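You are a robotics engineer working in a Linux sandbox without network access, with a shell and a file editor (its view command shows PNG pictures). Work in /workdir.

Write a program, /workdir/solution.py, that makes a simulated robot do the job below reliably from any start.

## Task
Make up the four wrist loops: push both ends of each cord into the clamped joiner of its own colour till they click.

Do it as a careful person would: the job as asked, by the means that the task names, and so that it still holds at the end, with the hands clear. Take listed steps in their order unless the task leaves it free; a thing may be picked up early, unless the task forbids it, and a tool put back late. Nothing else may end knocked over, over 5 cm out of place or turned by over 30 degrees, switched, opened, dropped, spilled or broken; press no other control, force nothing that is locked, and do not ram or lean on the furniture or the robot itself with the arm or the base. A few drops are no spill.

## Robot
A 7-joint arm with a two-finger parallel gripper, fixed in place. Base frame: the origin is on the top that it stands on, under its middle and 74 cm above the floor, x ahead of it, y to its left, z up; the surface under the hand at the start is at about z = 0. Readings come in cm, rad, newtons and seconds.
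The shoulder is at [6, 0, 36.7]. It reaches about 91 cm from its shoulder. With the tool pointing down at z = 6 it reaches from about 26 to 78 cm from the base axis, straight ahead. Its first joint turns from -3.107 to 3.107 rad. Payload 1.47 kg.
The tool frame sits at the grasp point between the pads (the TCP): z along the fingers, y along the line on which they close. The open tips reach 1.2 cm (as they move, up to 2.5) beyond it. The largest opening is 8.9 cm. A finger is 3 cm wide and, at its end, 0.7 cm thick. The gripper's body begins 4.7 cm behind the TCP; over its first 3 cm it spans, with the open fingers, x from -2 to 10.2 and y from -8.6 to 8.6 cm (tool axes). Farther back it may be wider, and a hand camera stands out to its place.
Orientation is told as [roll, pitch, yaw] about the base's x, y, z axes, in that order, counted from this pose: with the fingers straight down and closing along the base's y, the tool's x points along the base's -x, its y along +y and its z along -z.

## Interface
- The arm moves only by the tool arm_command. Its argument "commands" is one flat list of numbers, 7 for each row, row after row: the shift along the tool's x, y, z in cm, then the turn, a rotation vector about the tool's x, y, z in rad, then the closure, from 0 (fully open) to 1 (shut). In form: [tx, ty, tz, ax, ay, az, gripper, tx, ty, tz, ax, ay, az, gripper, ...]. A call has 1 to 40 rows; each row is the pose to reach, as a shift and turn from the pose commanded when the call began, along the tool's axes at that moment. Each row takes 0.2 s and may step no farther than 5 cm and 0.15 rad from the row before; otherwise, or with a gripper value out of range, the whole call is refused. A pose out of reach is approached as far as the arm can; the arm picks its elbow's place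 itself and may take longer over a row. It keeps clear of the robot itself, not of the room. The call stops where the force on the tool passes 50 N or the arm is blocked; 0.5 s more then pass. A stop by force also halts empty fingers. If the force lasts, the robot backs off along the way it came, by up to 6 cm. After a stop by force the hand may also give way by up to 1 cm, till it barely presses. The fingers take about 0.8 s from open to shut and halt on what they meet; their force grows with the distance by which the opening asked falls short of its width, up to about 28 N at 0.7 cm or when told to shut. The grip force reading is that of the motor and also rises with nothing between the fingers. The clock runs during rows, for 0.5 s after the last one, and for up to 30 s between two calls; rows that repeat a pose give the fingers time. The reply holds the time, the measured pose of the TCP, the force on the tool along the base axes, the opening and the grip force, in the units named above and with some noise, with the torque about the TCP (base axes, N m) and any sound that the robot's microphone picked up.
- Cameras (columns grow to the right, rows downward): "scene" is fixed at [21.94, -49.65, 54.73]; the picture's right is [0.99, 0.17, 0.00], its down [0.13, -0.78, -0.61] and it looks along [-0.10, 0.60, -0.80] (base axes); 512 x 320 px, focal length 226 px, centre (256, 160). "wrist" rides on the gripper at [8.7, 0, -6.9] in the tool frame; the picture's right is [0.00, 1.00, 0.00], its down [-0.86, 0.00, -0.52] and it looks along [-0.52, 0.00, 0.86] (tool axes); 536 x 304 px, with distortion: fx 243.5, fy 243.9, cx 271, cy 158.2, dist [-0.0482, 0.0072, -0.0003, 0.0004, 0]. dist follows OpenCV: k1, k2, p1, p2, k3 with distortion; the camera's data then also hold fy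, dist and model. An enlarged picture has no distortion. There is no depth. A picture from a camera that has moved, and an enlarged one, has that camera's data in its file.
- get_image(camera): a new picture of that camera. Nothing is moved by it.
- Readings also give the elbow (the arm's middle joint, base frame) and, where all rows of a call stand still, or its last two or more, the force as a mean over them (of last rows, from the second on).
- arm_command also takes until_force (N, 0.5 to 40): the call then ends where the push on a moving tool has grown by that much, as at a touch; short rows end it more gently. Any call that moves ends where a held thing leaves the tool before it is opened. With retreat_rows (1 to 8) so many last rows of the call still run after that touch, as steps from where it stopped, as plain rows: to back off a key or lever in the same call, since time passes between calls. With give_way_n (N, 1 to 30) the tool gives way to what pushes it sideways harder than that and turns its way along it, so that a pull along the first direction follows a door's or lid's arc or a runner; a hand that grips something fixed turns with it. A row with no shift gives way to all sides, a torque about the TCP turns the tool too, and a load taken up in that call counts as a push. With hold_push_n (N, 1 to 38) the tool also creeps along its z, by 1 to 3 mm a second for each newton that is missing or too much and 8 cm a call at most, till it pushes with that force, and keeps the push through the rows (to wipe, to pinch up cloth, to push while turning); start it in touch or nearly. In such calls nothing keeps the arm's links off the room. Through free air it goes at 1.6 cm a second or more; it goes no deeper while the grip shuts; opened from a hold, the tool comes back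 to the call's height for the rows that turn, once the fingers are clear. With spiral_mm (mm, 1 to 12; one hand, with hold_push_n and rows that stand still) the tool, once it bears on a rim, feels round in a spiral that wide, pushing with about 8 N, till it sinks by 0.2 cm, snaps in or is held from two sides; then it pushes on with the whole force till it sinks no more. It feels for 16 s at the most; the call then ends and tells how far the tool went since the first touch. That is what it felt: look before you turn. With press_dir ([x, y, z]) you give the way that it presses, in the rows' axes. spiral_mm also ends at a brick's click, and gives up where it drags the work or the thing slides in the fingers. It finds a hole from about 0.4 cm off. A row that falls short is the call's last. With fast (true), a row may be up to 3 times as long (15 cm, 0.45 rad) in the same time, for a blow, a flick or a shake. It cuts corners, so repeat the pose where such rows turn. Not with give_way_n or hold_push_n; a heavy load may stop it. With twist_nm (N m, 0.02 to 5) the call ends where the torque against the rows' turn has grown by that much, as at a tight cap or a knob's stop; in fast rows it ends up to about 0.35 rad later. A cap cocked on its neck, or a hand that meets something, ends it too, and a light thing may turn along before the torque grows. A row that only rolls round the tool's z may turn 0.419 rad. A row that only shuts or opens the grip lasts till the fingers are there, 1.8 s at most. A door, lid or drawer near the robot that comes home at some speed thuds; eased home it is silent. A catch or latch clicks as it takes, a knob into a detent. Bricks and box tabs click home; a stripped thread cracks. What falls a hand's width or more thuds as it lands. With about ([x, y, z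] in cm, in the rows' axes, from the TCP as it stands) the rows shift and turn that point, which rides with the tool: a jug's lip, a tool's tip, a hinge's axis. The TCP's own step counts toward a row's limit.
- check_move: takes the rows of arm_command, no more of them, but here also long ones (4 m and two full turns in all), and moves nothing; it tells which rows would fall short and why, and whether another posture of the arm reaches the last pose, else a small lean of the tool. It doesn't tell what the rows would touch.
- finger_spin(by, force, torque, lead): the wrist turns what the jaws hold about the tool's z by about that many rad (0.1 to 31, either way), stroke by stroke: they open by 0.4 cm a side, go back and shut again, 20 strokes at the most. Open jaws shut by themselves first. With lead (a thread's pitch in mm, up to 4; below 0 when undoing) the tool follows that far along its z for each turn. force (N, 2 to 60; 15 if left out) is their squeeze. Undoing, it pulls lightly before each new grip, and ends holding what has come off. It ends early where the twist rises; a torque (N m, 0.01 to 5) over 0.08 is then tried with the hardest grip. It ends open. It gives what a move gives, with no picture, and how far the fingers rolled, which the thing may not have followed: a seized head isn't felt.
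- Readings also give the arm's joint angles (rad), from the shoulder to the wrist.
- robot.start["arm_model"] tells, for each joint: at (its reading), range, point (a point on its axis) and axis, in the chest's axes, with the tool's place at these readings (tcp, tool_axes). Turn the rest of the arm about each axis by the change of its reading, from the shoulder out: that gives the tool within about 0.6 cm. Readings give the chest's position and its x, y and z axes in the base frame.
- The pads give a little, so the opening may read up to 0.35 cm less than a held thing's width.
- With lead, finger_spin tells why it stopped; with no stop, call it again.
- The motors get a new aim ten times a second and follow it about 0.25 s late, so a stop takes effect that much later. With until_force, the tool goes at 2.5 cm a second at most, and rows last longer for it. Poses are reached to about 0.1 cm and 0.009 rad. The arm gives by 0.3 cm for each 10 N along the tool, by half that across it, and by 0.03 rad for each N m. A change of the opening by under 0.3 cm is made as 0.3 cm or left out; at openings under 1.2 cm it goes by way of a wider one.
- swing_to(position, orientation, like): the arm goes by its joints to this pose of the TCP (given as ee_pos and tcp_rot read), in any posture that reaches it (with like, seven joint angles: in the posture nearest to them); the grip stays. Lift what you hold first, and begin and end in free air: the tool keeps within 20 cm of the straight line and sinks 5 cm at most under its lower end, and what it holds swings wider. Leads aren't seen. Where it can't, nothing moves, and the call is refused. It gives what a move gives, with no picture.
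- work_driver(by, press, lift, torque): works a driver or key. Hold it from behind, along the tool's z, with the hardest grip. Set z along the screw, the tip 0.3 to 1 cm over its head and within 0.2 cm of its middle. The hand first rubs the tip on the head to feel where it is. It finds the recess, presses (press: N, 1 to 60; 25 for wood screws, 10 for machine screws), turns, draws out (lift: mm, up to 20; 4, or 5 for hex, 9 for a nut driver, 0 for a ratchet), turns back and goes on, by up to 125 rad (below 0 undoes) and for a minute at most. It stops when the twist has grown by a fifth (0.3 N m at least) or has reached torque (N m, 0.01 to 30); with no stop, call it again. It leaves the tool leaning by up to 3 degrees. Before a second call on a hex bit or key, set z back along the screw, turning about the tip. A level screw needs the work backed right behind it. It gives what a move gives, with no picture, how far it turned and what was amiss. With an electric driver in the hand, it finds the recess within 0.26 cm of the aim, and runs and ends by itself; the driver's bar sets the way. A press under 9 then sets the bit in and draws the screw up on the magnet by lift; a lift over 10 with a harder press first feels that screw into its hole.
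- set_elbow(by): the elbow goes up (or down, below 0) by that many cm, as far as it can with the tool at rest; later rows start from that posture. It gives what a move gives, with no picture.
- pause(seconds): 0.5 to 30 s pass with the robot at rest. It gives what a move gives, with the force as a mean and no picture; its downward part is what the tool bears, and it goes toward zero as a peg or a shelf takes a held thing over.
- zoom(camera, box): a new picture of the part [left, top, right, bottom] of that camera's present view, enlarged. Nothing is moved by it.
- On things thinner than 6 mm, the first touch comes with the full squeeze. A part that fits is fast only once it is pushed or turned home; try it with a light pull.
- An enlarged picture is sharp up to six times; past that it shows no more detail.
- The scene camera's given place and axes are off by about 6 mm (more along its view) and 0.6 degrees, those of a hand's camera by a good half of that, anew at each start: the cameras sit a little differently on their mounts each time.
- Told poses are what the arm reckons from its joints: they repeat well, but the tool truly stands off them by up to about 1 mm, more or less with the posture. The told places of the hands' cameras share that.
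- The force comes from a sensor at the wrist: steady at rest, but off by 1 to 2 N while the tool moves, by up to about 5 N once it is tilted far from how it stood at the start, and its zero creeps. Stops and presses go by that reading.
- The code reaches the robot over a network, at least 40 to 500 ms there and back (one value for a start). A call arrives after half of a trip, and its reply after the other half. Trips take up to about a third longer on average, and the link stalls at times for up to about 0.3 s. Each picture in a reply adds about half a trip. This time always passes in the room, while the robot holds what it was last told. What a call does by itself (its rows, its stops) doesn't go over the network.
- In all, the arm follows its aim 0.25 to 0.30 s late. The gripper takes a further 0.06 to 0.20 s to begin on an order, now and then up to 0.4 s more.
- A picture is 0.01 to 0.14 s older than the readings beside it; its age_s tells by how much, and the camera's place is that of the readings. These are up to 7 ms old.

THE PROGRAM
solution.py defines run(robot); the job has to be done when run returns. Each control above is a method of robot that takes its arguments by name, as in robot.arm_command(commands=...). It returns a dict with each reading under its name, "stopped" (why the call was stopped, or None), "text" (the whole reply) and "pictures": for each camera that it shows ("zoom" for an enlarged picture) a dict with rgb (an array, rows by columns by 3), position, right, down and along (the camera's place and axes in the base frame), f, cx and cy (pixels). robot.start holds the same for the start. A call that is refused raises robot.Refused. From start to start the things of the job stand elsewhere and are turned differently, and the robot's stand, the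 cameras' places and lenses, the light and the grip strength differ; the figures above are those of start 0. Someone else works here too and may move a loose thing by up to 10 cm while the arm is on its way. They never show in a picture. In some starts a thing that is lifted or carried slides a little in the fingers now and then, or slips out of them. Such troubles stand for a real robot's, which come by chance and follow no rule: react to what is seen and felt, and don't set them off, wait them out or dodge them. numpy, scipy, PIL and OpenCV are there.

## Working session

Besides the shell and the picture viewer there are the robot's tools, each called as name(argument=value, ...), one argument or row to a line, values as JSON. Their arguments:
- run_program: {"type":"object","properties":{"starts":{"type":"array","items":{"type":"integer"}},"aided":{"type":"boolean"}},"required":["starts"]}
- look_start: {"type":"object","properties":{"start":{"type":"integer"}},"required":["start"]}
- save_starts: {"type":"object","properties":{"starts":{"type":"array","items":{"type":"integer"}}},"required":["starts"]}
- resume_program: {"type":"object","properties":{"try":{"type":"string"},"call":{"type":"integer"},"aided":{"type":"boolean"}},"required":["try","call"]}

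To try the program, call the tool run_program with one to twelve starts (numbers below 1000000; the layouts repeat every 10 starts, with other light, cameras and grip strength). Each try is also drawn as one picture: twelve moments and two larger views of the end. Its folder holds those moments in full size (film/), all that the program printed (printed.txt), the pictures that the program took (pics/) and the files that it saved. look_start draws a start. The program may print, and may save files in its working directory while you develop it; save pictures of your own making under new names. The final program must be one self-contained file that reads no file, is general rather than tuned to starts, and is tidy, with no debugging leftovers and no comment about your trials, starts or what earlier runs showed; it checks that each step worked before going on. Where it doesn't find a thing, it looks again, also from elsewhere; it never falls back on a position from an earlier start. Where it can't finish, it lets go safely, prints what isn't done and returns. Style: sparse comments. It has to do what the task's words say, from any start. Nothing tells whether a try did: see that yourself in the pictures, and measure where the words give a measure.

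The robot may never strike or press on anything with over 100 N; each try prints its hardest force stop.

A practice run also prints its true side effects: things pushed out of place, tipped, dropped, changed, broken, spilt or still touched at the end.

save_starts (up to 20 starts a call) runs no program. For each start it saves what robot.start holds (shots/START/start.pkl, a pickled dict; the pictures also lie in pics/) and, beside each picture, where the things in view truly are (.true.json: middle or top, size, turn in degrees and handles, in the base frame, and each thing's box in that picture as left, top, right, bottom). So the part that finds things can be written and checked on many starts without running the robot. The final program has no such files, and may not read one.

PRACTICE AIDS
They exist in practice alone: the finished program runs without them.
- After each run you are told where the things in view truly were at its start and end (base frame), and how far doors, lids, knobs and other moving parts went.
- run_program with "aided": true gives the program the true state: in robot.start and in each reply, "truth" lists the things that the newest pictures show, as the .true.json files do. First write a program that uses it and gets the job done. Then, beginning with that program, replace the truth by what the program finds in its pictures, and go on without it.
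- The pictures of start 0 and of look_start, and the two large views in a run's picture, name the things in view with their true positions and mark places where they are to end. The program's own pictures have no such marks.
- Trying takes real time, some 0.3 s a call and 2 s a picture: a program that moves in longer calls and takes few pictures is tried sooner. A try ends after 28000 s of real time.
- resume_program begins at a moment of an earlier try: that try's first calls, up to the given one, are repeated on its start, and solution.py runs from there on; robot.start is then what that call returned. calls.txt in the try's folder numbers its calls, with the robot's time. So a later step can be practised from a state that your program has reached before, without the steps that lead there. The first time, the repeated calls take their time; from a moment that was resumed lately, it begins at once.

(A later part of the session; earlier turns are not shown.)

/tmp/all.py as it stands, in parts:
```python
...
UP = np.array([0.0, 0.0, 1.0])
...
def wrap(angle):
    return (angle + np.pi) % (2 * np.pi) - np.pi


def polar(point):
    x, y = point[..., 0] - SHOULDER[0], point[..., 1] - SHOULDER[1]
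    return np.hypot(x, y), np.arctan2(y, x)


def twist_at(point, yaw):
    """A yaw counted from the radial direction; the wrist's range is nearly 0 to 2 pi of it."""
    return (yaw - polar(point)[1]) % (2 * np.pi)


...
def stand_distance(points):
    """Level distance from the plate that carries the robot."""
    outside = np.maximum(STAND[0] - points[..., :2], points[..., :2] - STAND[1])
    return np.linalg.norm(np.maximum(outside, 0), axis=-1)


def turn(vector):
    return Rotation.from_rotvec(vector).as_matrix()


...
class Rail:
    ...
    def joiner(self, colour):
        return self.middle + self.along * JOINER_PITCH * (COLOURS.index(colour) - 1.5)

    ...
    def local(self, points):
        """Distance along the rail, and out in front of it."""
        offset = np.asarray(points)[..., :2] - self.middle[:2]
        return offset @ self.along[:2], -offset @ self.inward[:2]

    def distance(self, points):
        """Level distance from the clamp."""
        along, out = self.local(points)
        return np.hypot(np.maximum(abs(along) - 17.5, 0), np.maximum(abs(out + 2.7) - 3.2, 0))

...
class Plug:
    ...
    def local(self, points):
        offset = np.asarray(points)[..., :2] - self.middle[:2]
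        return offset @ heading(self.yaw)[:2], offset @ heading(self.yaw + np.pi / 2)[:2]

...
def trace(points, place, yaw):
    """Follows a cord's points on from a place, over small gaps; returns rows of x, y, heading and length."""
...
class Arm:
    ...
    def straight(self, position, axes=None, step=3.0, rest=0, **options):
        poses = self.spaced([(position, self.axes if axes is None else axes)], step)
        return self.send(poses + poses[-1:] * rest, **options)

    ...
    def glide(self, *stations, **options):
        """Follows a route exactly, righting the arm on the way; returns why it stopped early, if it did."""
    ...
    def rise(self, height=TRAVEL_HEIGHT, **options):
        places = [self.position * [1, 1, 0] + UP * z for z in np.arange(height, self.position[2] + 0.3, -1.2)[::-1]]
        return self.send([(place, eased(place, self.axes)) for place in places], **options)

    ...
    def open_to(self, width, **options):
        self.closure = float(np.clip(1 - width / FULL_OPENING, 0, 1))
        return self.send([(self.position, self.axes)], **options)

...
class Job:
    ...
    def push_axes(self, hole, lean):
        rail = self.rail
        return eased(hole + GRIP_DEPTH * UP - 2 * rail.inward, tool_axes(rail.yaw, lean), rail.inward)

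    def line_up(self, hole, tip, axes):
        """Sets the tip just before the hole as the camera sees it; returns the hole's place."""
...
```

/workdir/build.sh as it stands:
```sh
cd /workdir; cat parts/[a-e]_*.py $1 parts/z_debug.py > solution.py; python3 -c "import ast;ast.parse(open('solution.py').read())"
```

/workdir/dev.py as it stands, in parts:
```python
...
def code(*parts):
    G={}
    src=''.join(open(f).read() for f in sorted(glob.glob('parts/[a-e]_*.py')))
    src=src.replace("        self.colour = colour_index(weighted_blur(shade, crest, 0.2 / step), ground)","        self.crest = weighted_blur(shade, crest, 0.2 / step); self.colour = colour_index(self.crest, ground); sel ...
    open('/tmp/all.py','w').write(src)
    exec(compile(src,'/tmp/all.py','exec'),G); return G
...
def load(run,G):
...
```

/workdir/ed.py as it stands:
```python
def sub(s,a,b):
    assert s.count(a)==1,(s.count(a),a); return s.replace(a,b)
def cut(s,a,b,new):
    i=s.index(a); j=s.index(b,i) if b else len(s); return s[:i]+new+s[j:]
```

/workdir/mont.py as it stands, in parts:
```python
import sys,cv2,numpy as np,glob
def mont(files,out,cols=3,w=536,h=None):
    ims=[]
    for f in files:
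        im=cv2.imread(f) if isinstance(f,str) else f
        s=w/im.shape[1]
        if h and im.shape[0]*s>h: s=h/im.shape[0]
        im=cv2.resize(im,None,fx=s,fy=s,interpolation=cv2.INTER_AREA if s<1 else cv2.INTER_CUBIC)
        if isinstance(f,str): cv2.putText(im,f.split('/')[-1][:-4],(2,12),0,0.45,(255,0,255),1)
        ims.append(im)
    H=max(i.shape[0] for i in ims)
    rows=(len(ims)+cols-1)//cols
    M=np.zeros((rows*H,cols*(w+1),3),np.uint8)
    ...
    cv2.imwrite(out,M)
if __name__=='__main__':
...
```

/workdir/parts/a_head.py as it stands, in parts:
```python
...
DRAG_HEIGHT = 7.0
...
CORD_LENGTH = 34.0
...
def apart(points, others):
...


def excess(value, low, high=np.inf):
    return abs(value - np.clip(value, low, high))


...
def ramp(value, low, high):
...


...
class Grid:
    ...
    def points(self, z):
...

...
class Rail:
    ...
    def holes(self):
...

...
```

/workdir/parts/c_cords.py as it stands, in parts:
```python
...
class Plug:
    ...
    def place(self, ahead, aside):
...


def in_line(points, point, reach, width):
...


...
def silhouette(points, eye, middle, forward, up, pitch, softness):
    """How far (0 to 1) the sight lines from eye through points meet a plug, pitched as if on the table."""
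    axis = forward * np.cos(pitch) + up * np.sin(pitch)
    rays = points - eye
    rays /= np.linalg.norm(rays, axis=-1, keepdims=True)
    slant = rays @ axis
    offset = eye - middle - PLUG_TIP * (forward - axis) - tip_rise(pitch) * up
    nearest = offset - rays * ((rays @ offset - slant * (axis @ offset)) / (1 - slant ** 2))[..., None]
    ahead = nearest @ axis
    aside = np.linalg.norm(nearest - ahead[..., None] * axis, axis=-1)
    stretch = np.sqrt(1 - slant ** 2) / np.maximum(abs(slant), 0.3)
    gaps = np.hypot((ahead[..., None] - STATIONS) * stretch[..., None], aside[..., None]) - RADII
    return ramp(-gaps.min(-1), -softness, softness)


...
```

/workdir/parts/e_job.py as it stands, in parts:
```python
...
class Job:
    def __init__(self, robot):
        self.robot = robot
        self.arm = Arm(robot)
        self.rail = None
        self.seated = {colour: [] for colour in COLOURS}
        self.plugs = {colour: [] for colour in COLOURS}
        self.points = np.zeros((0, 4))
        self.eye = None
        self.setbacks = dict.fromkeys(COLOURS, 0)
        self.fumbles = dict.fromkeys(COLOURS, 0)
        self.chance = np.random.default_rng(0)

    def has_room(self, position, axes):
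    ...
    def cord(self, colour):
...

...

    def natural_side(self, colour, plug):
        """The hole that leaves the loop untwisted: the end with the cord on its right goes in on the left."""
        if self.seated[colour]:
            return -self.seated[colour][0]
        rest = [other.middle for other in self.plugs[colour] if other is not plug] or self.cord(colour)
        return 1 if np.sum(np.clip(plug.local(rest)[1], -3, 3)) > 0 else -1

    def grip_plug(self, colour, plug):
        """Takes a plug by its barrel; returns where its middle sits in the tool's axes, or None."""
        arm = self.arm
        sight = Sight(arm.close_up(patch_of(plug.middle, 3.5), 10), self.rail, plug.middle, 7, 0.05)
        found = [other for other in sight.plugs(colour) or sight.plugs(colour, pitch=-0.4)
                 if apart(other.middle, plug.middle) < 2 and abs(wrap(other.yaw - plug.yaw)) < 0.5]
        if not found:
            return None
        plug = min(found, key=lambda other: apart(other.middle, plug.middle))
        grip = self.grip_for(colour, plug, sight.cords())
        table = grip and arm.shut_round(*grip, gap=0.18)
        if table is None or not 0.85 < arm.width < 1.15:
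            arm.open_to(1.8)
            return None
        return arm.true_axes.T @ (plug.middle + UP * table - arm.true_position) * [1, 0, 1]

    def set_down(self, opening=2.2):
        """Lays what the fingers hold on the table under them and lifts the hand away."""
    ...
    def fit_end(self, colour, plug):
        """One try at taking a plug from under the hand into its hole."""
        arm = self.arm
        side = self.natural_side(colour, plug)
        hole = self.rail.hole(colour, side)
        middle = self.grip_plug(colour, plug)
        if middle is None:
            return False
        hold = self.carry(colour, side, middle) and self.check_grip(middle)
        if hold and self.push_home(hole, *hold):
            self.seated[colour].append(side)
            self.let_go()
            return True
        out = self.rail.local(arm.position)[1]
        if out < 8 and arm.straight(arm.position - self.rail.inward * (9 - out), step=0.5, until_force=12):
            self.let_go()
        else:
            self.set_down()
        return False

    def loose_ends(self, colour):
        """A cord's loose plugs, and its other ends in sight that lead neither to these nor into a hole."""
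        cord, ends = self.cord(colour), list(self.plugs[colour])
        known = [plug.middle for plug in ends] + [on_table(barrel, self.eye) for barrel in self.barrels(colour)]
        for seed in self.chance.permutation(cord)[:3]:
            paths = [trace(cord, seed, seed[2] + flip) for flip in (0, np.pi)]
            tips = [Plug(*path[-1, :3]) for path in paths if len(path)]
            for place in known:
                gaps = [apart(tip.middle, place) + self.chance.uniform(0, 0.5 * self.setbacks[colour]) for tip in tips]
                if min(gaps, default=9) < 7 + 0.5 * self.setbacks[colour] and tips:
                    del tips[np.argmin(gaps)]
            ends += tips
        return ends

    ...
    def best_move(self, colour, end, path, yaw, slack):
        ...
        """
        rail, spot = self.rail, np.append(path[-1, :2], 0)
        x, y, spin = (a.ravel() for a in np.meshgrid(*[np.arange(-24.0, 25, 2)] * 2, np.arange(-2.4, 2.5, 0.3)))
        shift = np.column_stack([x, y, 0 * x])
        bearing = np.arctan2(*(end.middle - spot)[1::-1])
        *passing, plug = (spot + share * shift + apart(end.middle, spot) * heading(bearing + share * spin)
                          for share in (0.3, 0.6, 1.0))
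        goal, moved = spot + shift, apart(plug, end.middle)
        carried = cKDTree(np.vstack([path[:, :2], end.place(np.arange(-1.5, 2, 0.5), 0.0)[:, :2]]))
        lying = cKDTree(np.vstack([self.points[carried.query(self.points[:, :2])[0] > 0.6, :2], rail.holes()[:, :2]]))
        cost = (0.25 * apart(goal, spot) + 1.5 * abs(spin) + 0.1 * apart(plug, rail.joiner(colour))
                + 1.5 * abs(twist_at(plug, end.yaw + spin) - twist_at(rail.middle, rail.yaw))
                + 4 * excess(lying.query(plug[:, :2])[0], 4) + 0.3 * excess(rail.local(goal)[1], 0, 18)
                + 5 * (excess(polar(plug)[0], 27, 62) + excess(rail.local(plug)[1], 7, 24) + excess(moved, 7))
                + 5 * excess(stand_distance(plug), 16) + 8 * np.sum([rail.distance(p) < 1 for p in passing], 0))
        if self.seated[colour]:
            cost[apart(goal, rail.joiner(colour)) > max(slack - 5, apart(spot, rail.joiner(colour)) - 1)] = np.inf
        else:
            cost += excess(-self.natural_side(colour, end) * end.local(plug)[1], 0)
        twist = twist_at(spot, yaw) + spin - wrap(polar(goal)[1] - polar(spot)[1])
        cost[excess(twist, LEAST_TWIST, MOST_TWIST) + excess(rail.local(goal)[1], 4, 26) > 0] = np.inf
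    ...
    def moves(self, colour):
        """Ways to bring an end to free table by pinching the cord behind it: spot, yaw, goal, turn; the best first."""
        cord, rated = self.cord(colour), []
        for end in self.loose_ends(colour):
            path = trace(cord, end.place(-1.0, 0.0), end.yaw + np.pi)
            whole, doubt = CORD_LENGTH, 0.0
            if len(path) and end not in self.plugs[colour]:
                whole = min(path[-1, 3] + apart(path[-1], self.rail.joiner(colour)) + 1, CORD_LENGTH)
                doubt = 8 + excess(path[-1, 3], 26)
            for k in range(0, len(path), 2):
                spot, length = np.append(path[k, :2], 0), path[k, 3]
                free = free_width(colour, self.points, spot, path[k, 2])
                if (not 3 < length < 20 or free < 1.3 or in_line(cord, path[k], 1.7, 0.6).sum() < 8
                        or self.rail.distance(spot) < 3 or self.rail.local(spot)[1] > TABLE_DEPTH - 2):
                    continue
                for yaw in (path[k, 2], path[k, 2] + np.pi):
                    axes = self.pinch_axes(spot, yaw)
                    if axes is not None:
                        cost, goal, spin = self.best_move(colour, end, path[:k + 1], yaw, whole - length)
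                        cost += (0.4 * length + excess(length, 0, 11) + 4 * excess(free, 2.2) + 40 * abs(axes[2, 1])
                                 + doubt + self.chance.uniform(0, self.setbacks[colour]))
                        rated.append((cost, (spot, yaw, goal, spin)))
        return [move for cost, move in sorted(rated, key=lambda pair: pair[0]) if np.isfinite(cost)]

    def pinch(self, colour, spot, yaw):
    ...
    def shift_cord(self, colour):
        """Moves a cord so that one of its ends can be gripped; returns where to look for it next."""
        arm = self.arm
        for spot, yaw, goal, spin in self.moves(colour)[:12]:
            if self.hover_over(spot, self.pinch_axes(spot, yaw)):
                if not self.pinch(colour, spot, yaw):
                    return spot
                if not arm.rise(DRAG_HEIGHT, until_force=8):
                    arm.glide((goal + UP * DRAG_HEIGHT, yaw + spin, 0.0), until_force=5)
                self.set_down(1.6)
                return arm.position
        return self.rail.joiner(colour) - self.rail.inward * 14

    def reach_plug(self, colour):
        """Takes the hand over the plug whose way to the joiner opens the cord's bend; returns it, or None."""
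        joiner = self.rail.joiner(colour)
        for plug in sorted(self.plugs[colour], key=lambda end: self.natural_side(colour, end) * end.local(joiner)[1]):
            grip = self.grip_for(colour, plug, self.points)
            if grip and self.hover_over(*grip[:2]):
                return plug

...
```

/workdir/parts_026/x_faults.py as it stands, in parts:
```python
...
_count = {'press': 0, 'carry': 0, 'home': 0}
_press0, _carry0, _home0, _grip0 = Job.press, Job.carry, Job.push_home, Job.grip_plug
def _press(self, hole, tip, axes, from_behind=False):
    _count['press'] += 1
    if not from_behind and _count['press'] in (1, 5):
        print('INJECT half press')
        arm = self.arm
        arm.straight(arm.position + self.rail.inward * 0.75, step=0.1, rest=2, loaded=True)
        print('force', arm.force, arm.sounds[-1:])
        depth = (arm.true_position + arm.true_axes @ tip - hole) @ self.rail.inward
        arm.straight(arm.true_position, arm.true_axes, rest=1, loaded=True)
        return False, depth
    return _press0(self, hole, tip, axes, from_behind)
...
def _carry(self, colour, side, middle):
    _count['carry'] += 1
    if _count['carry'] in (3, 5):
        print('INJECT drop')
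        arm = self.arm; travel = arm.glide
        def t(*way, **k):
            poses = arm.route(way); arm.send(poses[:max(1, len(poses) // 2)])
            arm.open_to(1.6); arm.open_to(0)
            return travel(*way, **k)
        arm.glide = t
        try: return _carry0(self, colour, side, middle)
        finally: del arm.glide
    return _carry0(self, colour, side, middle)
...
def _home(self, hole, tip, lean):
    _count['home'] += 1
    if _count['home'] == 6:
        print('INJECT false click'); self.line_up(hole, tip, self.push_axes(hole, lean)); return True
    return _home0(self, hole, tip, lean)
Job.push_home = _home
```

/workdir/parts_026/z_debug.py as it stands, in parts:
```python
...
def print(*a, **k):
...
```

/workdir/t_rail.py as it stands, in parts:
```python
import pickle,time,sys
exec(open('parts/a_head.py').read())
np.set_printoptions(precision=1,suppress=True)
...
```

```bash
cd /workdir && cat > mv.py <<'EOF'
# drags of cords with one end seated: planned and true outcome
from dev import *
import re, multiprocessing as mp
G=code(); globals().update(G)
def one(f):
    run=f.split('/')[1]; D=load(run,G); out=[]; rail=D['rail']; S=D.get('states',[])
    T=[(int(m[1]),m[2],np.array(eval(m[3])),eval(m[4])[2],'stopped' in m.string) for m in (re.match(r'(\d+) [\d.]+ (\S+) (\[.*?\]) (\[.*?\])',l) for l in open(f'runs/{run}/trace.txt')) if m]
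    for i,st in enumerate(S):
        n,col,pts,plugs,seated,setb=st; end=S[i+1][0] if i+1<len(S) else 1e9
        if len(seated[col])!=1: continue
        A=[t for t in T if n<t[0]<=end and t[1].startswith('open_to<shut_round<pinch')][-1:]; B=[t for t in T if n<t[0]<=end and t[1].startswith('open_to<set_down<shift')]
        if not(A and B): continue
        A,B=A[0],B[0]
        def truth(ks):
            for k in ks:
                tr=[t for t in (D['views'][k].truth or []) if t['name']==col+' cord end' and t['centre'][2]<2]
                if tr: return np.array(tr[0]['centre'])
        K=sorted(D['views']); a=truth([k for k in K if k<A[0]][::-1][:5]); b=truth([k for k in K if B[0]<k<=end])
        if a is None or b is None: continue
        sg=-seated[col][0]; j=rail.local(rail.joiner(col))[0]; L=lambda p:((rail.local(p)[0]-j)*sg,rail.local(p)[1])
        spin=wrap(B[3]-A[3]); plan=B[2]+turn(UP*spin)@(a-A[2])
        nx=[k for k in range(i+1,len(S)) if S[k][1]==col][:1]
        ok=bool(nx) and (nx[0]+1>=len(S) or len(S[nx[0]+1][4][col])==2)
        stop=any(t[4] for t in T if A[0]<t[0]<B[0])
        out.append((L(a)[1],f"{run[1:3]}_{run[-2:]}:{n:<4} {col[:3]} {'K' if plugs[col] else '?'} plug %5.1f %4.1f pinch %5.1f %4.1f -> %5.1f %4.1f spin %4.1f plan %5.1f %4.1f true %5.1f %4.1f"%(*L(a),*L(A[2]),*L(B[2]),spin*sg,*L(plan),*L(b))+(' OK' if ok else ' --')+(' stop' if stop else '')))
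    return out
F=[f for f in sorted(glob.glob('runs/0[2-9]*/dbg.pkl')) if f[5:8] in sys.argv[1:]]
with mp.Pool(2) as P:
    for o,l in sorted(x for o in P.map(one,F) for x in o):
        if o<7: print(l)
EOF
python3 mv.py 021 023 026 029
```

```text
23_45:624  gre ? plug  -3.2  0.3 pinch  -2.8 10.2 ->  -2.8 10.3 spin -0.0 plan  -3.2  0.3 true  -1.9  0.3 -- stop
23_45:663  gre ? plug  -1.9  0.3 pinch   3.0  4.9 ->  17.1 12.6 spin -0.3 plan  13.9  6.7 true   5.6  8.2 --
23_45:594  gre ? plug  -3.2  0.4 pinch  -2.0  6.1 ->  -2.1  5.8 spin  0.0 plan  -3.3  0.1 true  -3.2  0.3 -- stop
23_45:565  gre ? plug  -3.3  0.4 pinch  -2.3  7.3 ->  -2.3  7.2 spin  0.0 plan  -3.3  0.3 true  -3.2  0.4 -- stop
23_45:536  gre ? plug  -3.4  0.4 pinch  -1.7  5.6 ->  -1.9  5.3 spin  0.0 plan  -3.6  0.1 true  -3.3  0.4 -- stop
23_41:573  bla ? plug   1.9  0.5 pinch  -2.3 10.7 ->  -2.1 10.2 spin -0.0 plan   2.1  0.1 true   2.0  0.5 -- stop
23_41:651  bla ? plug   2.0  0.5 pinch   2.0 11.4 ->   5.3 17.9 spin  0.3 plan   2.2  7.5 true   2.7  6.2 OK
23_49:561  gre ? plug   0.2  0.6 pinch   0.8  6.2 -> -13.9 13.6 spin  0.3 plan -16.1  8.3 true -12.5  6.8 --
26_43:636  gre ? plug   2.3  0.6 pinch   2.3  6.2 ->  -6.5 13.9 spin -0.0 plan  -6.5  8.3 true  -4.4  4.3 --
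23_40:545  bla ? plug   0.6  0.7 pinch   1.9 11.6 ->  -2.5 17.6 spin -0.6 plan   2.7  7.9 true   5.7  6.7 --
23_42:493  gre ? plug   1.8  0.8 pinch   2.1  6.1 ->  13.8 12.8 spin -0.3 plan  15.0  7.6 true  12.1  6.1 --
23_41:502  bla ? plug   1.8  0.9 pinch  -2.1 10.4 ->  -1.7 10.2 spin  0.0 plan   1.9  0.6 true   1.9  0.6 -- stop
26_48:529  bla ? plug   1.8  0.9 pinch   2.2 11.1 ->   6.2 17.0 spin  0.2 plan   3.4  7.2 true   6.6  7.1 OK
26_44:1375 gre ? plug   0.1  1.0 pinch  -2.0  7.1 ->  -1.9  7.1 spin -0.0 plan   0.1  1.0 true  -0.4  0.9 -- stop
26_41:504  bla ? plug   1.9  1.0 pinch   2.1 10.7 ->   5.3 17.2 spin  0.3 plan   2.4  7.9 true   4.9  9.1 --
26_44:1344 gre ? plug  -0.6  1.0 pinch  -2.3 10.2 ->  -2.1 10.3 spin  0.1 plan  -1.0  1.0 true   0.1  1.0 OK stop
26_45:543  gre ? plug   0.6  1.0 pinch   1.8  6.4 -> -14.3 12.0 spin  0.0 plan -15.6  6.7 true -13.0  6.8 OK
26_44:1305 gre ? plug  -1.2  1.0 pinch  -1.2 10.4 ->  -1.2 10.6 spin  0.0 plan  -1.2  1.2 true  -0.6  1.0 -- stop
29_54:145  blu ? plug  -1.0  1.0 pinch   1.1 11.6 ->  -0.9  9.7 spin -0.9 plan   6.4  1.6 true   3.6  2.0 --
23_49:155  red ? plug   1.3  1.0 pinch   3.1 13.5 ->  -1.2 12.5 spin -1.2 plan   9.5  5.8 true   8.5  5.4 --
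26_44:1211 gre ? plug  -2.2  1.1 pinch  -1.6  8.3 ->  -1.3  8.8 spin  0.0 plan  -1.9  1.5 true  -1.2  1.2 -- stop
23_47:140  red ? plug   0.3  1.1 pinch   1.8  7.2 ->  -3.9 13.6 spin -0.0 plan  -5.2  7.5 true  -5.6  4.0 --
26_40:597  bla ? plug   1.8  1.2 pinch   2.0 10.3 ->   4.4 16.3 spin  0.3 plan   1.9  7.5 true   4.7  4.3 OK
26_47:144  red ? plug  -0.6  1.2 pinch   2.0  9.1 ->  -3.8 15.4 spin  0.0 plan  -6.5  7.6 true -12.7 16.1 --
26_44:1248 gre ? plug  -1.2  1.2 pinch  -1.2  9.4 ->  -1.4  9.1 spin  0.0 plan  -1.4  0.9 true  -1.2  1.0 -- stop
23_40:285  blu ? plug   1.8  1.2 pinch   2.1  7.1 ->   6.3 12.9 spin -0.0 plan   6.2  7.1 true   9.3  5.7 OK
26_49:496  bla ? plug   1.7  1.3 pinch   1.5 11.3 ->  -1.0 18.1 spin -0.3 plan   2.0  8.5 true   7.0  9.6 --
26_44:596  gre ? plug   1.9  1.4 pinch   2.8 11.7 ->   6.6 17.8 spin  0.3 plan   2.7  8.2 true   2.9  5.5 OK
26_40:282  blu ? plug   1.8  1.4 pinch   1.4 10.2 ->   5.6 16.2 spin  0.0 plan   5.8  7.3 true   9.9  7.6 --
26_42:503  gre ? plug   1.6  1.4 pinch   1.4  5.6 ->  15.0 12.4 spin  0.0 plan  15.0  8.2 true  10.8  6.6 --
29_54:105  blu K plug  -2.0  1.5 pinch  -1.6  6.0 ->  -1.6  6.0 spin  0.0 plan  -2.0  1.4 true  -1.0  1.0 -- stop
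23_43:473  bla ? plug   1.7  1.5 pinch   0.9 11.5 ->   3.7 18.1 spin  0.2 plan   2.1  8.2 true   4.3  5.9 OK
29_64:92   blu K plug  -1.9  1.5 pinch  -1.1 11.9 ->  -5.6 17.7 spin  0.0 plan  -6.4  7.4 true  -4.1  6.3 OK
21_44:121  blu ? plug  -2.1  1.5 pinch  -5.6 14.6 ->  -8.4 10.2 spin  1.4 plan -20.9  4.9 true  12.3 13.2 -- stop
23_45:457  gre ? plug   1.5  1.6 pinch  -1.1 15.0 ->   6.8 10.9 spin -1.2 plan  20.2  8.5 true   0.9  2.3 --
26_44:110  blu ? plug  -1.5  1.6 pinch  -5.4 14.2 ->  -8.3 10.7 spin  1.3 plan -19.4  3.4 true -10.3  7.8 -- stop
29_54:178  blu K plug   3.6  2.0 pinch   2.3  8.2 ->  -5.8 13.8 spin  0.2 plan  -5.6  7.5 true  -3.6  4.1 --
23_48:519  bla ? plug   1.4  2.1 pinch   2.1  6.6 ->   4.4 18.6 spin -0.4 plan   5.4 14.1 true   8.6  8.8 OK
23_47:536  bla ? plug  11.0  2.2 pinch  10.2  5.4 ->  -3.3 14.2 spin  0.3 plan  -3.4 10.9 true  -5.0 10.4 OK
23_45:502  gre ? plug   0.9  2.3 pinch   0.9 13.8 ->  -1.3 11.8 spin  0.8 plan  -9.6  3.8 true  -3.4  0.4 --
23_47:688  gre K plug   4.4  3.7 pinch   3.0  8.9 -> -10.7 13.6 spin  0.6 plan -12.4  8.5 true -23.2 22.4 OK
23_47:257  red K plug   1.0  4.0 pinch   0.7 10.5 ->  -5.0 14.8 spin  0.3 plan  -6.6  8.5 true -11.4 18.3 --
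26_43:662  gre K plug  -4.4  4.3 pinch  -6.5 12.9 ->  -4.7 13.9 spin -0.4 plan   0.7  6.8 true  -3.8  5.3 -- stop
29_64:399  gre K plug   5.3  4.4 pinch   3.7  8.6 ->  -6.5 12.2 spin  0.3 plan  -6.5  7.6 true   1.6  4.3 --
26_46:647  bla K plug   0.9  4.6 pinch  -2.4 14.6 ->  -6.6 16.0 spin -1.9 plan   2.0 22.1 true   1.3 15.8 OK
23_42:756  gre K plug   1.8  4.7 pinch  -0.7 14.5 ->   5.8 10.9 spin -0.7 plan  14.2  5.3 true   3.8  5.8 --
26_48:106  red K plug  -8.1  4.8 pinch  -4.1  6.9 ->  -2.0 14.9 spin -0.4 plan  -5.0 11.6 true  -7.0  5.6 OK
26_43:319  bla K plug   2.2  5.2 pinch   2.2 16.6 ->  -5.6 15.0 spin  0.3 plan  -9.2  4.2 true  -5.8  3.9 OK
26_43:684  gre K plug  -3.8  5.3 pinch  -1.1 14.5 ->  -2.2 16.6 spin -1.0 plan   3.8  9.1 true   4.1  9.3 OK
23_40:750  bla K plug   1.5  5.5 pinch   1.6 10.0 ->   3.4 23.9 spin -0.0 plan   3.3 19.5 true  -0.2 16.5 OK
23_42:822  gre K plug   3.8  5.9 pinch   8.5  9.1 ->  14.3 13.5 spin -0.8 plan  13.0  7.9 true  14.0  7.6 OK
26_49:585  bla ? plug  -2.1  6.2 pinch  -2.8 18.4 ->   5.4 10.3 spin -0.4 plan  10.3 -0.9 true  -1.0  9.2 -- stop
21_44:472  blu K plug   4.1  6.2 pinch   2.7 11.8 ->   0.4 15.5 spin  0.6 plan  -1.5 10.0 true   2.9  6.7 --
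26_40:510  blu K plug   5.8  6.4 pinch   2.6 12.1 ->  -9.4 14.6 spin  0.3 plan  -7.8  8.2 true  -5.9  5.0 OK
23_42:727  gre K plug   1.6  6.5 pinch   0.7 16.7 ->   7.3 13.0 spin -0.0 plan   8.4  2.9 true   1.8  4.7 --
26_42:522  gre K plug  10.8  6.6 pinch   7.4 13.0 ->  13.2 17.3 spin -0.1 plan  17.5 11.4 true  14.3 10.5 OK
26_47:1026 blu K plug   5.8  6.6 pinch   2.3 15.1 ->  -1.8 15.4 spin  0.9 plan  -6.3  7.4 true  -6.6  6.3 OK
23_40:569  bla K plug   5.7  6.7 pinch   2.5 10.2 ->   0.0 23.9 spin -0.0 plan   3.2 20.4 true   5.7 17.8 --
21_44:495  blu K plug   2.9  6.7 pinch   2.0 12.9 ->  -2.3 16.9 spin -0.0 plan  -1.3 10.7 true   2.4 10.3 --
23_49:588  gre K plug -12.5  6.8 pinch  -0.7 13.3 ->   1.8 14.6 spin  1.6 plan  -4.0 26.7 true  -8.0 22.0 --
```

```bash
cd /workdir && cp -r parts parts_029 && python3 - <<'EOF'
from ed import *
s=open('parts/e_job.py').read()
s=sub(s,'''        self.chance = np.random.default_rng(0)
''','''        self.snags = np.zeros((0, 3))
        self.chance = np.random.default_rng(0)
''')
s=cut(s,"    def natural_side(","    def grip_plug(",'''    def open_side(self, colour, plug):
        """The side of an end (-1 left, 1 right) that faces away from the rest of its cord."""
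        rest = [other.middle for other in self.plugs[colour] if other is not plug] or self.cord(colour)
        return 1 if np.sum(np.clip(plug.local(rest)[1], -3, 3)) > 0 else -1

''')
s=sub(s,"        side = self.natural_side(colour, plug)\n","        side = -self.seated[colour][0] if self.seated[colour] else self.open_side(colour, plug)\n")
s=sub(s,"key=lambda end: self.natural_side(colour, end)","key=lambda end: self.open_side(colour, end)")
s=sub(s,'''        if self.seated[colour]:
            cost[apart(goal, rail.joiner(colour)) > max(slack - 5, apart(spot, rail.joiner(colour)) - 1)] = np.inf
        else:
            cost += excess(-self.natural_side(colour, end) * end.local(plug)[1], 0)
''','''        # A leg that is laid across the other one springs back.
        cost += (1 + len(self.seated[colour])) * excess(-self.open_side(colour, end) * end.local(plug)[1], 0)
        if self.seated[colour]:
            cost[apart(goal, rail.joiner(colour)) > max(slack - 5, apart(spot, rail.joiner(colour)) - 1)] = np.inf
''')
s=sub(s,"+ 4 * excess(lying.query(plug[:, :2])[0], 4)","+ 3 * excess(gaps(plug, lying), 4)")
s=sub(s,'''        carried = cKDTree(np.vstack([path[:, :2], end.place(np.arange(-1.5, 2, 0.5), 0.0)[:, :2]]))
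        lying = cKDTree(np.vstack([self.points[carried.query(self.points[:, :2])[0] > 0.6, :2], rail.holes()[:, :2]]))
''','''        carried = np.vstack([path[:, :3], end.place(np.arange(-1.5, 2, 0.5), 0.0)])
        lying = np.vstack([self.points[gaps(self.points, carried) > 0.6, :3], rail.holes()])
''')
s=sub(s,'''                gaps = [apart(tip.middle, place) + self.chance.uniform(0, 0.5 * self.setbacks[colour]) for tip in tips]
                if min(gaps, default=9) < 7 + 0.5 * self.setbacks[colour] and tips:
                    del tips[np.argmin(gaps)]
''','''                offs = [apart(tip.middle, place) + self.chance.uniform(0, 0.5 * self.setbacks[colour]) for tip in tips]
                if tips and min(offs) < 7 + 0.5 * self.setbacks[colour]:
                    del tips[np.argmin(offs)]
''')
s=sub(s,'''            whole, doubt = CORD_LENGTH, 0.0
            if len(path) and end not in self.plugs[colour]:
''','''            if not len(path):
                continue
            others = self.points[gaps(self.points, path) > 0.45]
            whole, doubt = CORD_LENGTH, 0.0
            if end not in self.plugs[colour]:
''')
s=sub(s,'''                for yaw in (path[k, 2], path[k, 2] + np.pi):
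''','''                risk = (doubt + 6 * excess(np.min(apart(others, spot), initial=free), 2.2)
                        + 10 * in_line(self.snags, path[k], 4, 1).sum() + 0.4 * length + excess(length, 0, 11))
                for yaw in (path[k, 2], path[k, 2] + np.pi):
''')
s=sub(s,'''                        cost += (0.4 * length + excess(length, 0, 11) + 4 * excess(free, 2.2) + 40 * abs(axes[2, 1])
                                 + doubt + self.chance.uniform(0, self.setbacks[colour]))
''','''                        cost += risk + 40 * abs(axes[2, 1]) + self.chance.uniform(0, self.setbacks[colour])
''')
s=sub(s,'''                if not self.pinch(colour, spot, yaw):
                    return spot
                if not arm.rise(DRAG_HEIGHT, until_force=8):
                    arm.glide((goal + UP * DRAG_HEIGHT, yaw + spin, 0.0), until_force=5)
                self.set_down(1.6)
                return arm.position
''','''                held = self.pinch(colour, spot, yaw)
                if (not held or arm.rise(DRAG_HEIGHT, until_force=8)
                        or arm.glide((goal + UP * DRAG_HEIGHT, yaw + spin, 0.0), until_force=5)):
                    self.snags = np.vstack([self.snags, spot])
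                if held:
                    self.set_down(1.6)
                return arm.position
''')
s=sub(s,'''            self.seated[colour].append(side)
''','''            self.seated[colour].append(side)
            self.snags = self.snags[:0]
''')
open('parts/e_job.py','w').write(s)
s=open('parts/a_head.py').read()
s=sub(s,'''def excess(''','''def gaps(points, others):
    """Level distance from each point to the nearest of the others."""
    return cKDTree(others[:, :2]).query(points[:, :2])[0]


def excess(''')
open('parts/a_head.py','w').write(s)
s=open('parts/c_cords.py').read()
s=sub(s,"    gaps = np.hypot(","    outside = np.hypot(").replace("ramp(-gaps.min(-1)","ramp(-outside.min(-1)")
open('parts/c_cords.py','w').write(s)
EOF
cat plan.py
```

```text
# plan.py COLS run[:n] ...   draws state (from STATES if there, else the first survey) and planned actions
from dev import *
import re
G=code(); globals().update(G)
class R: start=pickle.load(open('shots/0/start.pkl','rb'))
def picture(job,title,colours=COLOURS,plan=True,sc=6):
    rail=job.rail; im=np.full((50*sc,100*sc,3),255,np.uint8); P=lambda p:tuple(int(x) for x in (np.array(rail.local(p))+[50,13])*sc)
    cv2.fillPoly(im,[np.int32([P(np.array([x,y])) for x,y in ((-13.5,-13),(14,-13),(14,21),(-13.5,21))])],(190,190,190))
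    cv2.rectangle(im,P(rail.place(-17.5,-6)),P(rail.place(17.5,.5)),(190,210,230),-1); cv2.line(im,(0,43*sc),(100*sc,43*sc),(150,150,150))
    for r in (18.6,71): cv2.circle(im,P(SHOULDER),int(r*sc),(0,200,255),1)
    for p in job.points: cv2.circle(im,P(p),1,BGR[int(p[3])],-1)
    for k,c in enumerate(COLOURS):
        for s in (-1,1): cv2.circle(im,P(rail.hole(c,s)),4,BGR[k],-1 if s in job.seated[c] else 1)
        ok=[job.grip_for(c,p,job.points) is not None for p in job.plugs[c]]
        for p,o in zip(job.plugs[c],ok):
            cv2.arrowedLine(im,P(p.place(-1.75,0.)),P(p.place(1.75,0.)),BGR[k],2,tipLength=.3)
            if o: cv2.circle(im,P(p.middle),12,(0,180,255),1)
        if plan and c in colours and not any(ok) and len(job.seated[c])<2:
            t=time.time(); M=job.moves(c); print(title,c,len(M),'%.1fs'%(time.time()-t),M[:1])
            for spot,yaw,goal,spin in M[:1]:
                cv2.arrowedLine(im,P(spot),P(goal),(255,0,255),1)
                own=job.cord(c); own=own[apart(own,spot)<12]
                cv2.line(im,P(goal-6*heading(yaw+spin)),P(goal+6*heading(yaw+spin)),(255,150,255),1); cv2.circle(im,P(goal-6*heading(yaw+spin)),3,(255,0,255),1)
    cv2.putText(im,title,(5,15),0,.5,(0,0,0),1); return im
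def state(D,st):
    job=Job(R); job.rail=D['rail']; n,c,job.points,pl,job.seated,job.setbacks=st
    job.plugs={k:[Plug(*p) for p in v] for k,v in pl.items()}; job.eye=D['views'][max(m for m,v in D['views'].items() if m<=n and v.who[1]=='look_at')].position; return job
if __name__=='__main__':
  ims=[]
  for a in sys.argv[2:]:
    run=a.split(':')[0]; D=load(run,G)
    if 'states' in D:
        for st in D['states']:
            if ':' in a and not int(a.split(':')[1])<=st[0]<=int(a.split(':')[-1]): continue
            ims.append(picture(state(D,st),f'{run[-2:]}:{st[0]} {st[1]}',[st[1]]))
        continue
    job=Job(R); job.rail=D['rail']
    upto=int(re.search(r'\[\d+-(\d+)\] survey',open(f'runs/{run}/printed.txt').read())[1])
    for n,a,*_ in D['sights']:
        v=D['views'][n]
        if n<=upto and v.who[1]=='look_at': job.remember(Sight(v,job.rail,*a))
    ims.append(picture(job,run+' '+' '.join(sorted(COLOURS,key=job.crowding))))
  c=int(sys.argv[1]); mont(ims,'pics/m.png',c,1800//c)
```

```bash
cd /workdir && cp parts/x_faults.py parts/x_faults_old.py && python3 - <<'EOF'
from ed import *
s=open('parts/x_faults.py').read()
s=sub(s,"def _press(","""_R = []
def _dice(job):
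    if not _R: _R.append(np.random.default_rng(int(abs(sum(job.robot.start['ee_pos'])) * 100) + SALT))
    return _R[0].uniform()
SALT = 0
def _press(""")
s=sub(s,"_count['press'] in (1, 5)","_dice(self) < 0.08")
s=sub(s,"_count['carry'] in (3, 5)","_dice(self) < 0.22")
s=sub(s,"len(poses) // 2","int(len(poses) * _dice(self))")
s=sub(s,"""    if _count['home'] == 6:
        print('INJECT false click'); self.line_up(hole, tip, self.push_axes(hole, lean)); return True
""","""    if _dice(self) < 0.1:
        print('INJECT drop at hole'); self.line_up(hole - 0.3 * self.rail.inward, tip, self.push_axes(hole, lean)); self.arm.open_to(1.6); self.arm.straight(self.arm.position, rest=3); self.arm.open_to(0); return False
""")
open('parts/x_faults.py','w').write(s)
EOF
python3 plan.py 3 029_start54:105 029_start54:178 029_start64:399 026_start49:496 026_start43:636 026_start45:543 026_start47:144 029_start58:337 029_start64:321 | cut -c1-150; sh build.sh parts/x_faults.py
```

```text
54:105 blue blue 30 0.3s [(array([ 20.24, -25.22,   0.  ]), np.float64(9.497869467727387), array([ 22.24, -25.22,   0.  ]), np.float64(-2.4))]
54:178 blue blue 66 0.6s [(array([ 17.39, -22.24,   0.  ]), np.float64(9.154697004948751), array([ 25.39, -22.24,   0.  ]), np.float64(-2.1))]
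49:496 black black 68 0.5s [(array([40.95, -6.66,  0.  ]), np.float64(5.044867547350474), array([ 44.95, -12.66,   0.  ]), np.float64(0.29999999999999
43:636 green green 62 0.5s [(array([ 47.44, -19.25,   0.  ]), np.float64(10.81690326928302), array([ 57.44, -27.25,   0.  ]), np.float64(-0.3000000000
45:543 green green 68 0.5s [(array([ 43.86, -17.55,   0.  ]), np.float64(4.615513356524058), array([ 39.86, -23.55,   0.  ]), np.float64(-0.3000000000
47:144 red red 50 0.4s [(array([ 29.89, -14.39,   0.  ]), np.float64(10.968855178348267), array([ 25.89, -20.39,   0.  ]), np.float64(-0.3000000000000
58:337 black black 22 0.2s [(array([ 22.98, -16.04,   0.  ]), np.float64(9.113475624714987), array([ 32.98, -24.04,   0.  ]), np.float64(-1.3322676295
64:321 green green 13 0.1s [(array([ 21.99, -20.78,   0.  ]), np.float64(5.028530271845408), array([ 25.99, -26.78,   0.  ]), np.float64(-0.6000000000
```

View /workdir/pics/m.png

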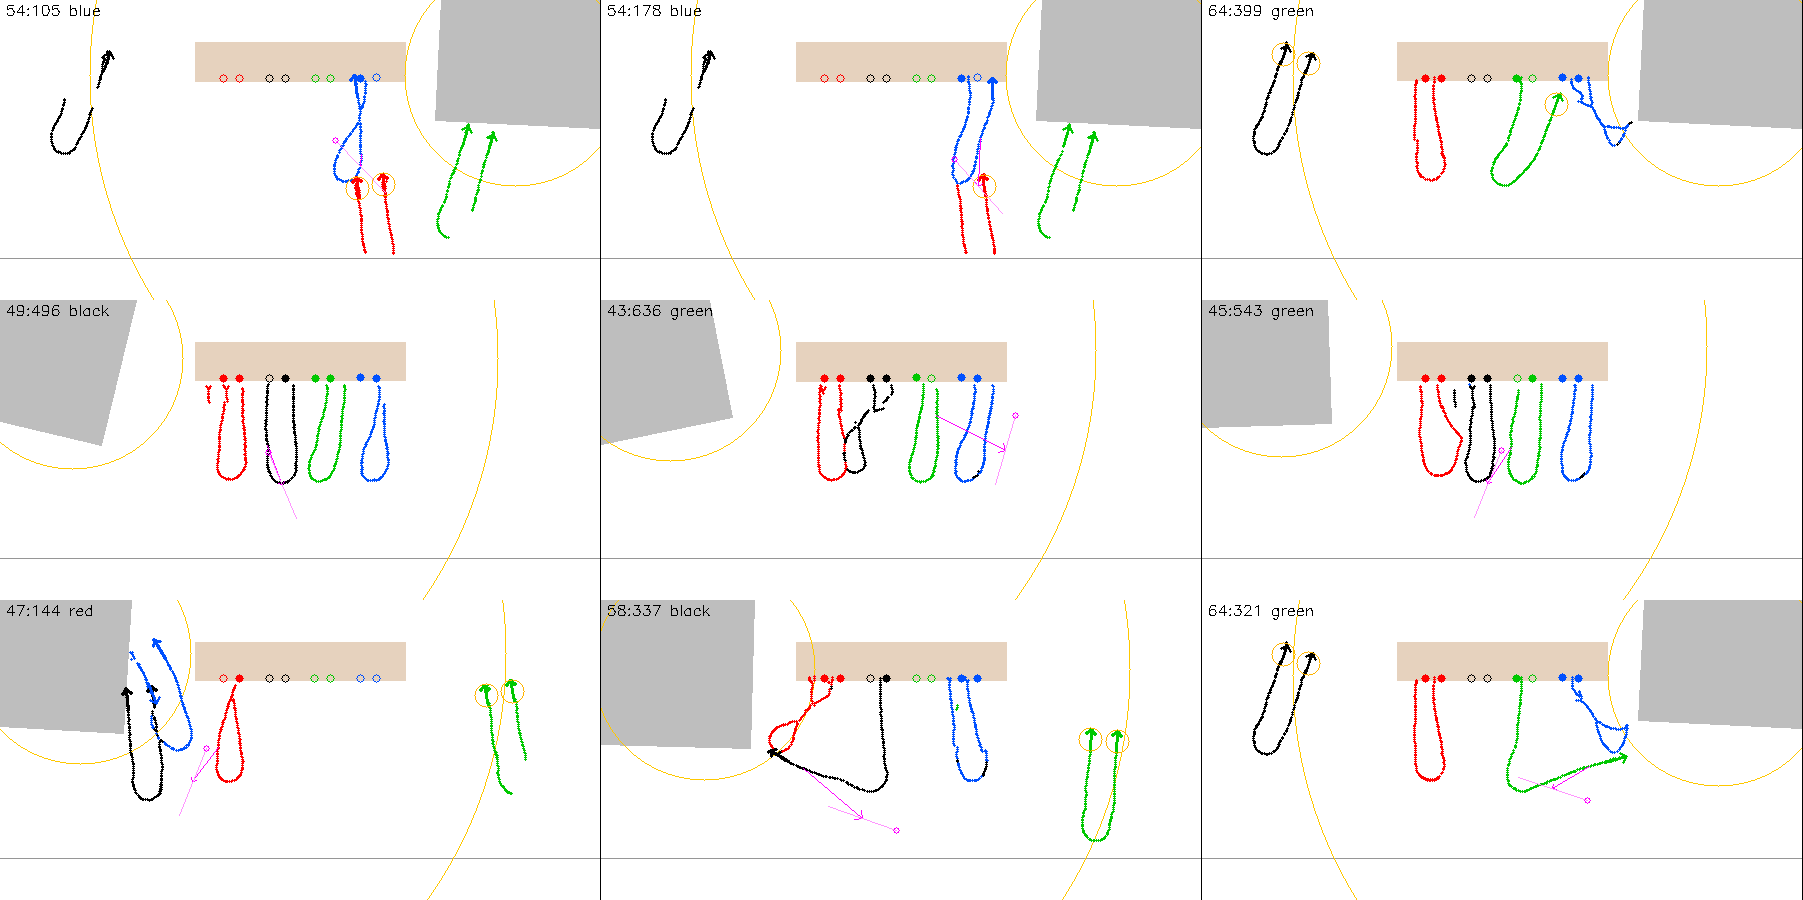

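```bash
cd /workdir && python3 - <<'EOF'
from ed import *
s=open('parts/e_job.py').read()
s=cut(s,"        cost = (0.25 * apart(goal, spot)","        # A leg that","""        elbow_room = np.minimum(stand_distance(plug) - 10, polar(plug)[0] - 22)
        cost = (0.25 * apart(goal, spot) + 1.5 * abs(spin) + 0.1 * apart(plug, rail.joiner(colour))
                + 1.5 * abs(twist_at(plug, end.yaw + spin) - twist_at(rail.middle, rail.yaw))
                + 3 * excess(gaps(plug, lying), 4) + 0.3 * excess(rail.local(goal)[1], 0, 18)
                + 5 * (excess(polar(plug)[0], 0, 62) + excess(rail.local(plug)[1], 7, 24) + excess(moved, 7))
                + 0.3 * excess(elbow_room, 7) ** 2 + 8 * excess(elbow_room, 0)
                + 8 * np.sum([rail.distance(place) < 1 for place in passing], 0))
""".replace('elbow_room','room'))
open('parts/e_job.py','w').write(s)
EOF
grep -l "" /dev/null; python3 - <<'EOF' > /tmp/args
import re
out=[]
for s in (51,54,55,56,57,58,59):
    cur=None
    for l in open(f'runs/029_start{s}/log.txt'):
        if l.startswith('=='): cur=l
        m=re.match(r'\[(\d+)-\d+\] shift_cord',l)
        if m and 'seated []' in cur: out.append(f'029_start{s}:{m[1]}')
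print(' '.join(out))
EOF
python3 plan.py 3 029_start54:105 029_start54:178 029_start58:337 029_start64:321 $(cat /tmp/args) >/dev/null; sh build.sh parts/x_faults.py
```

```text
(no output)
```

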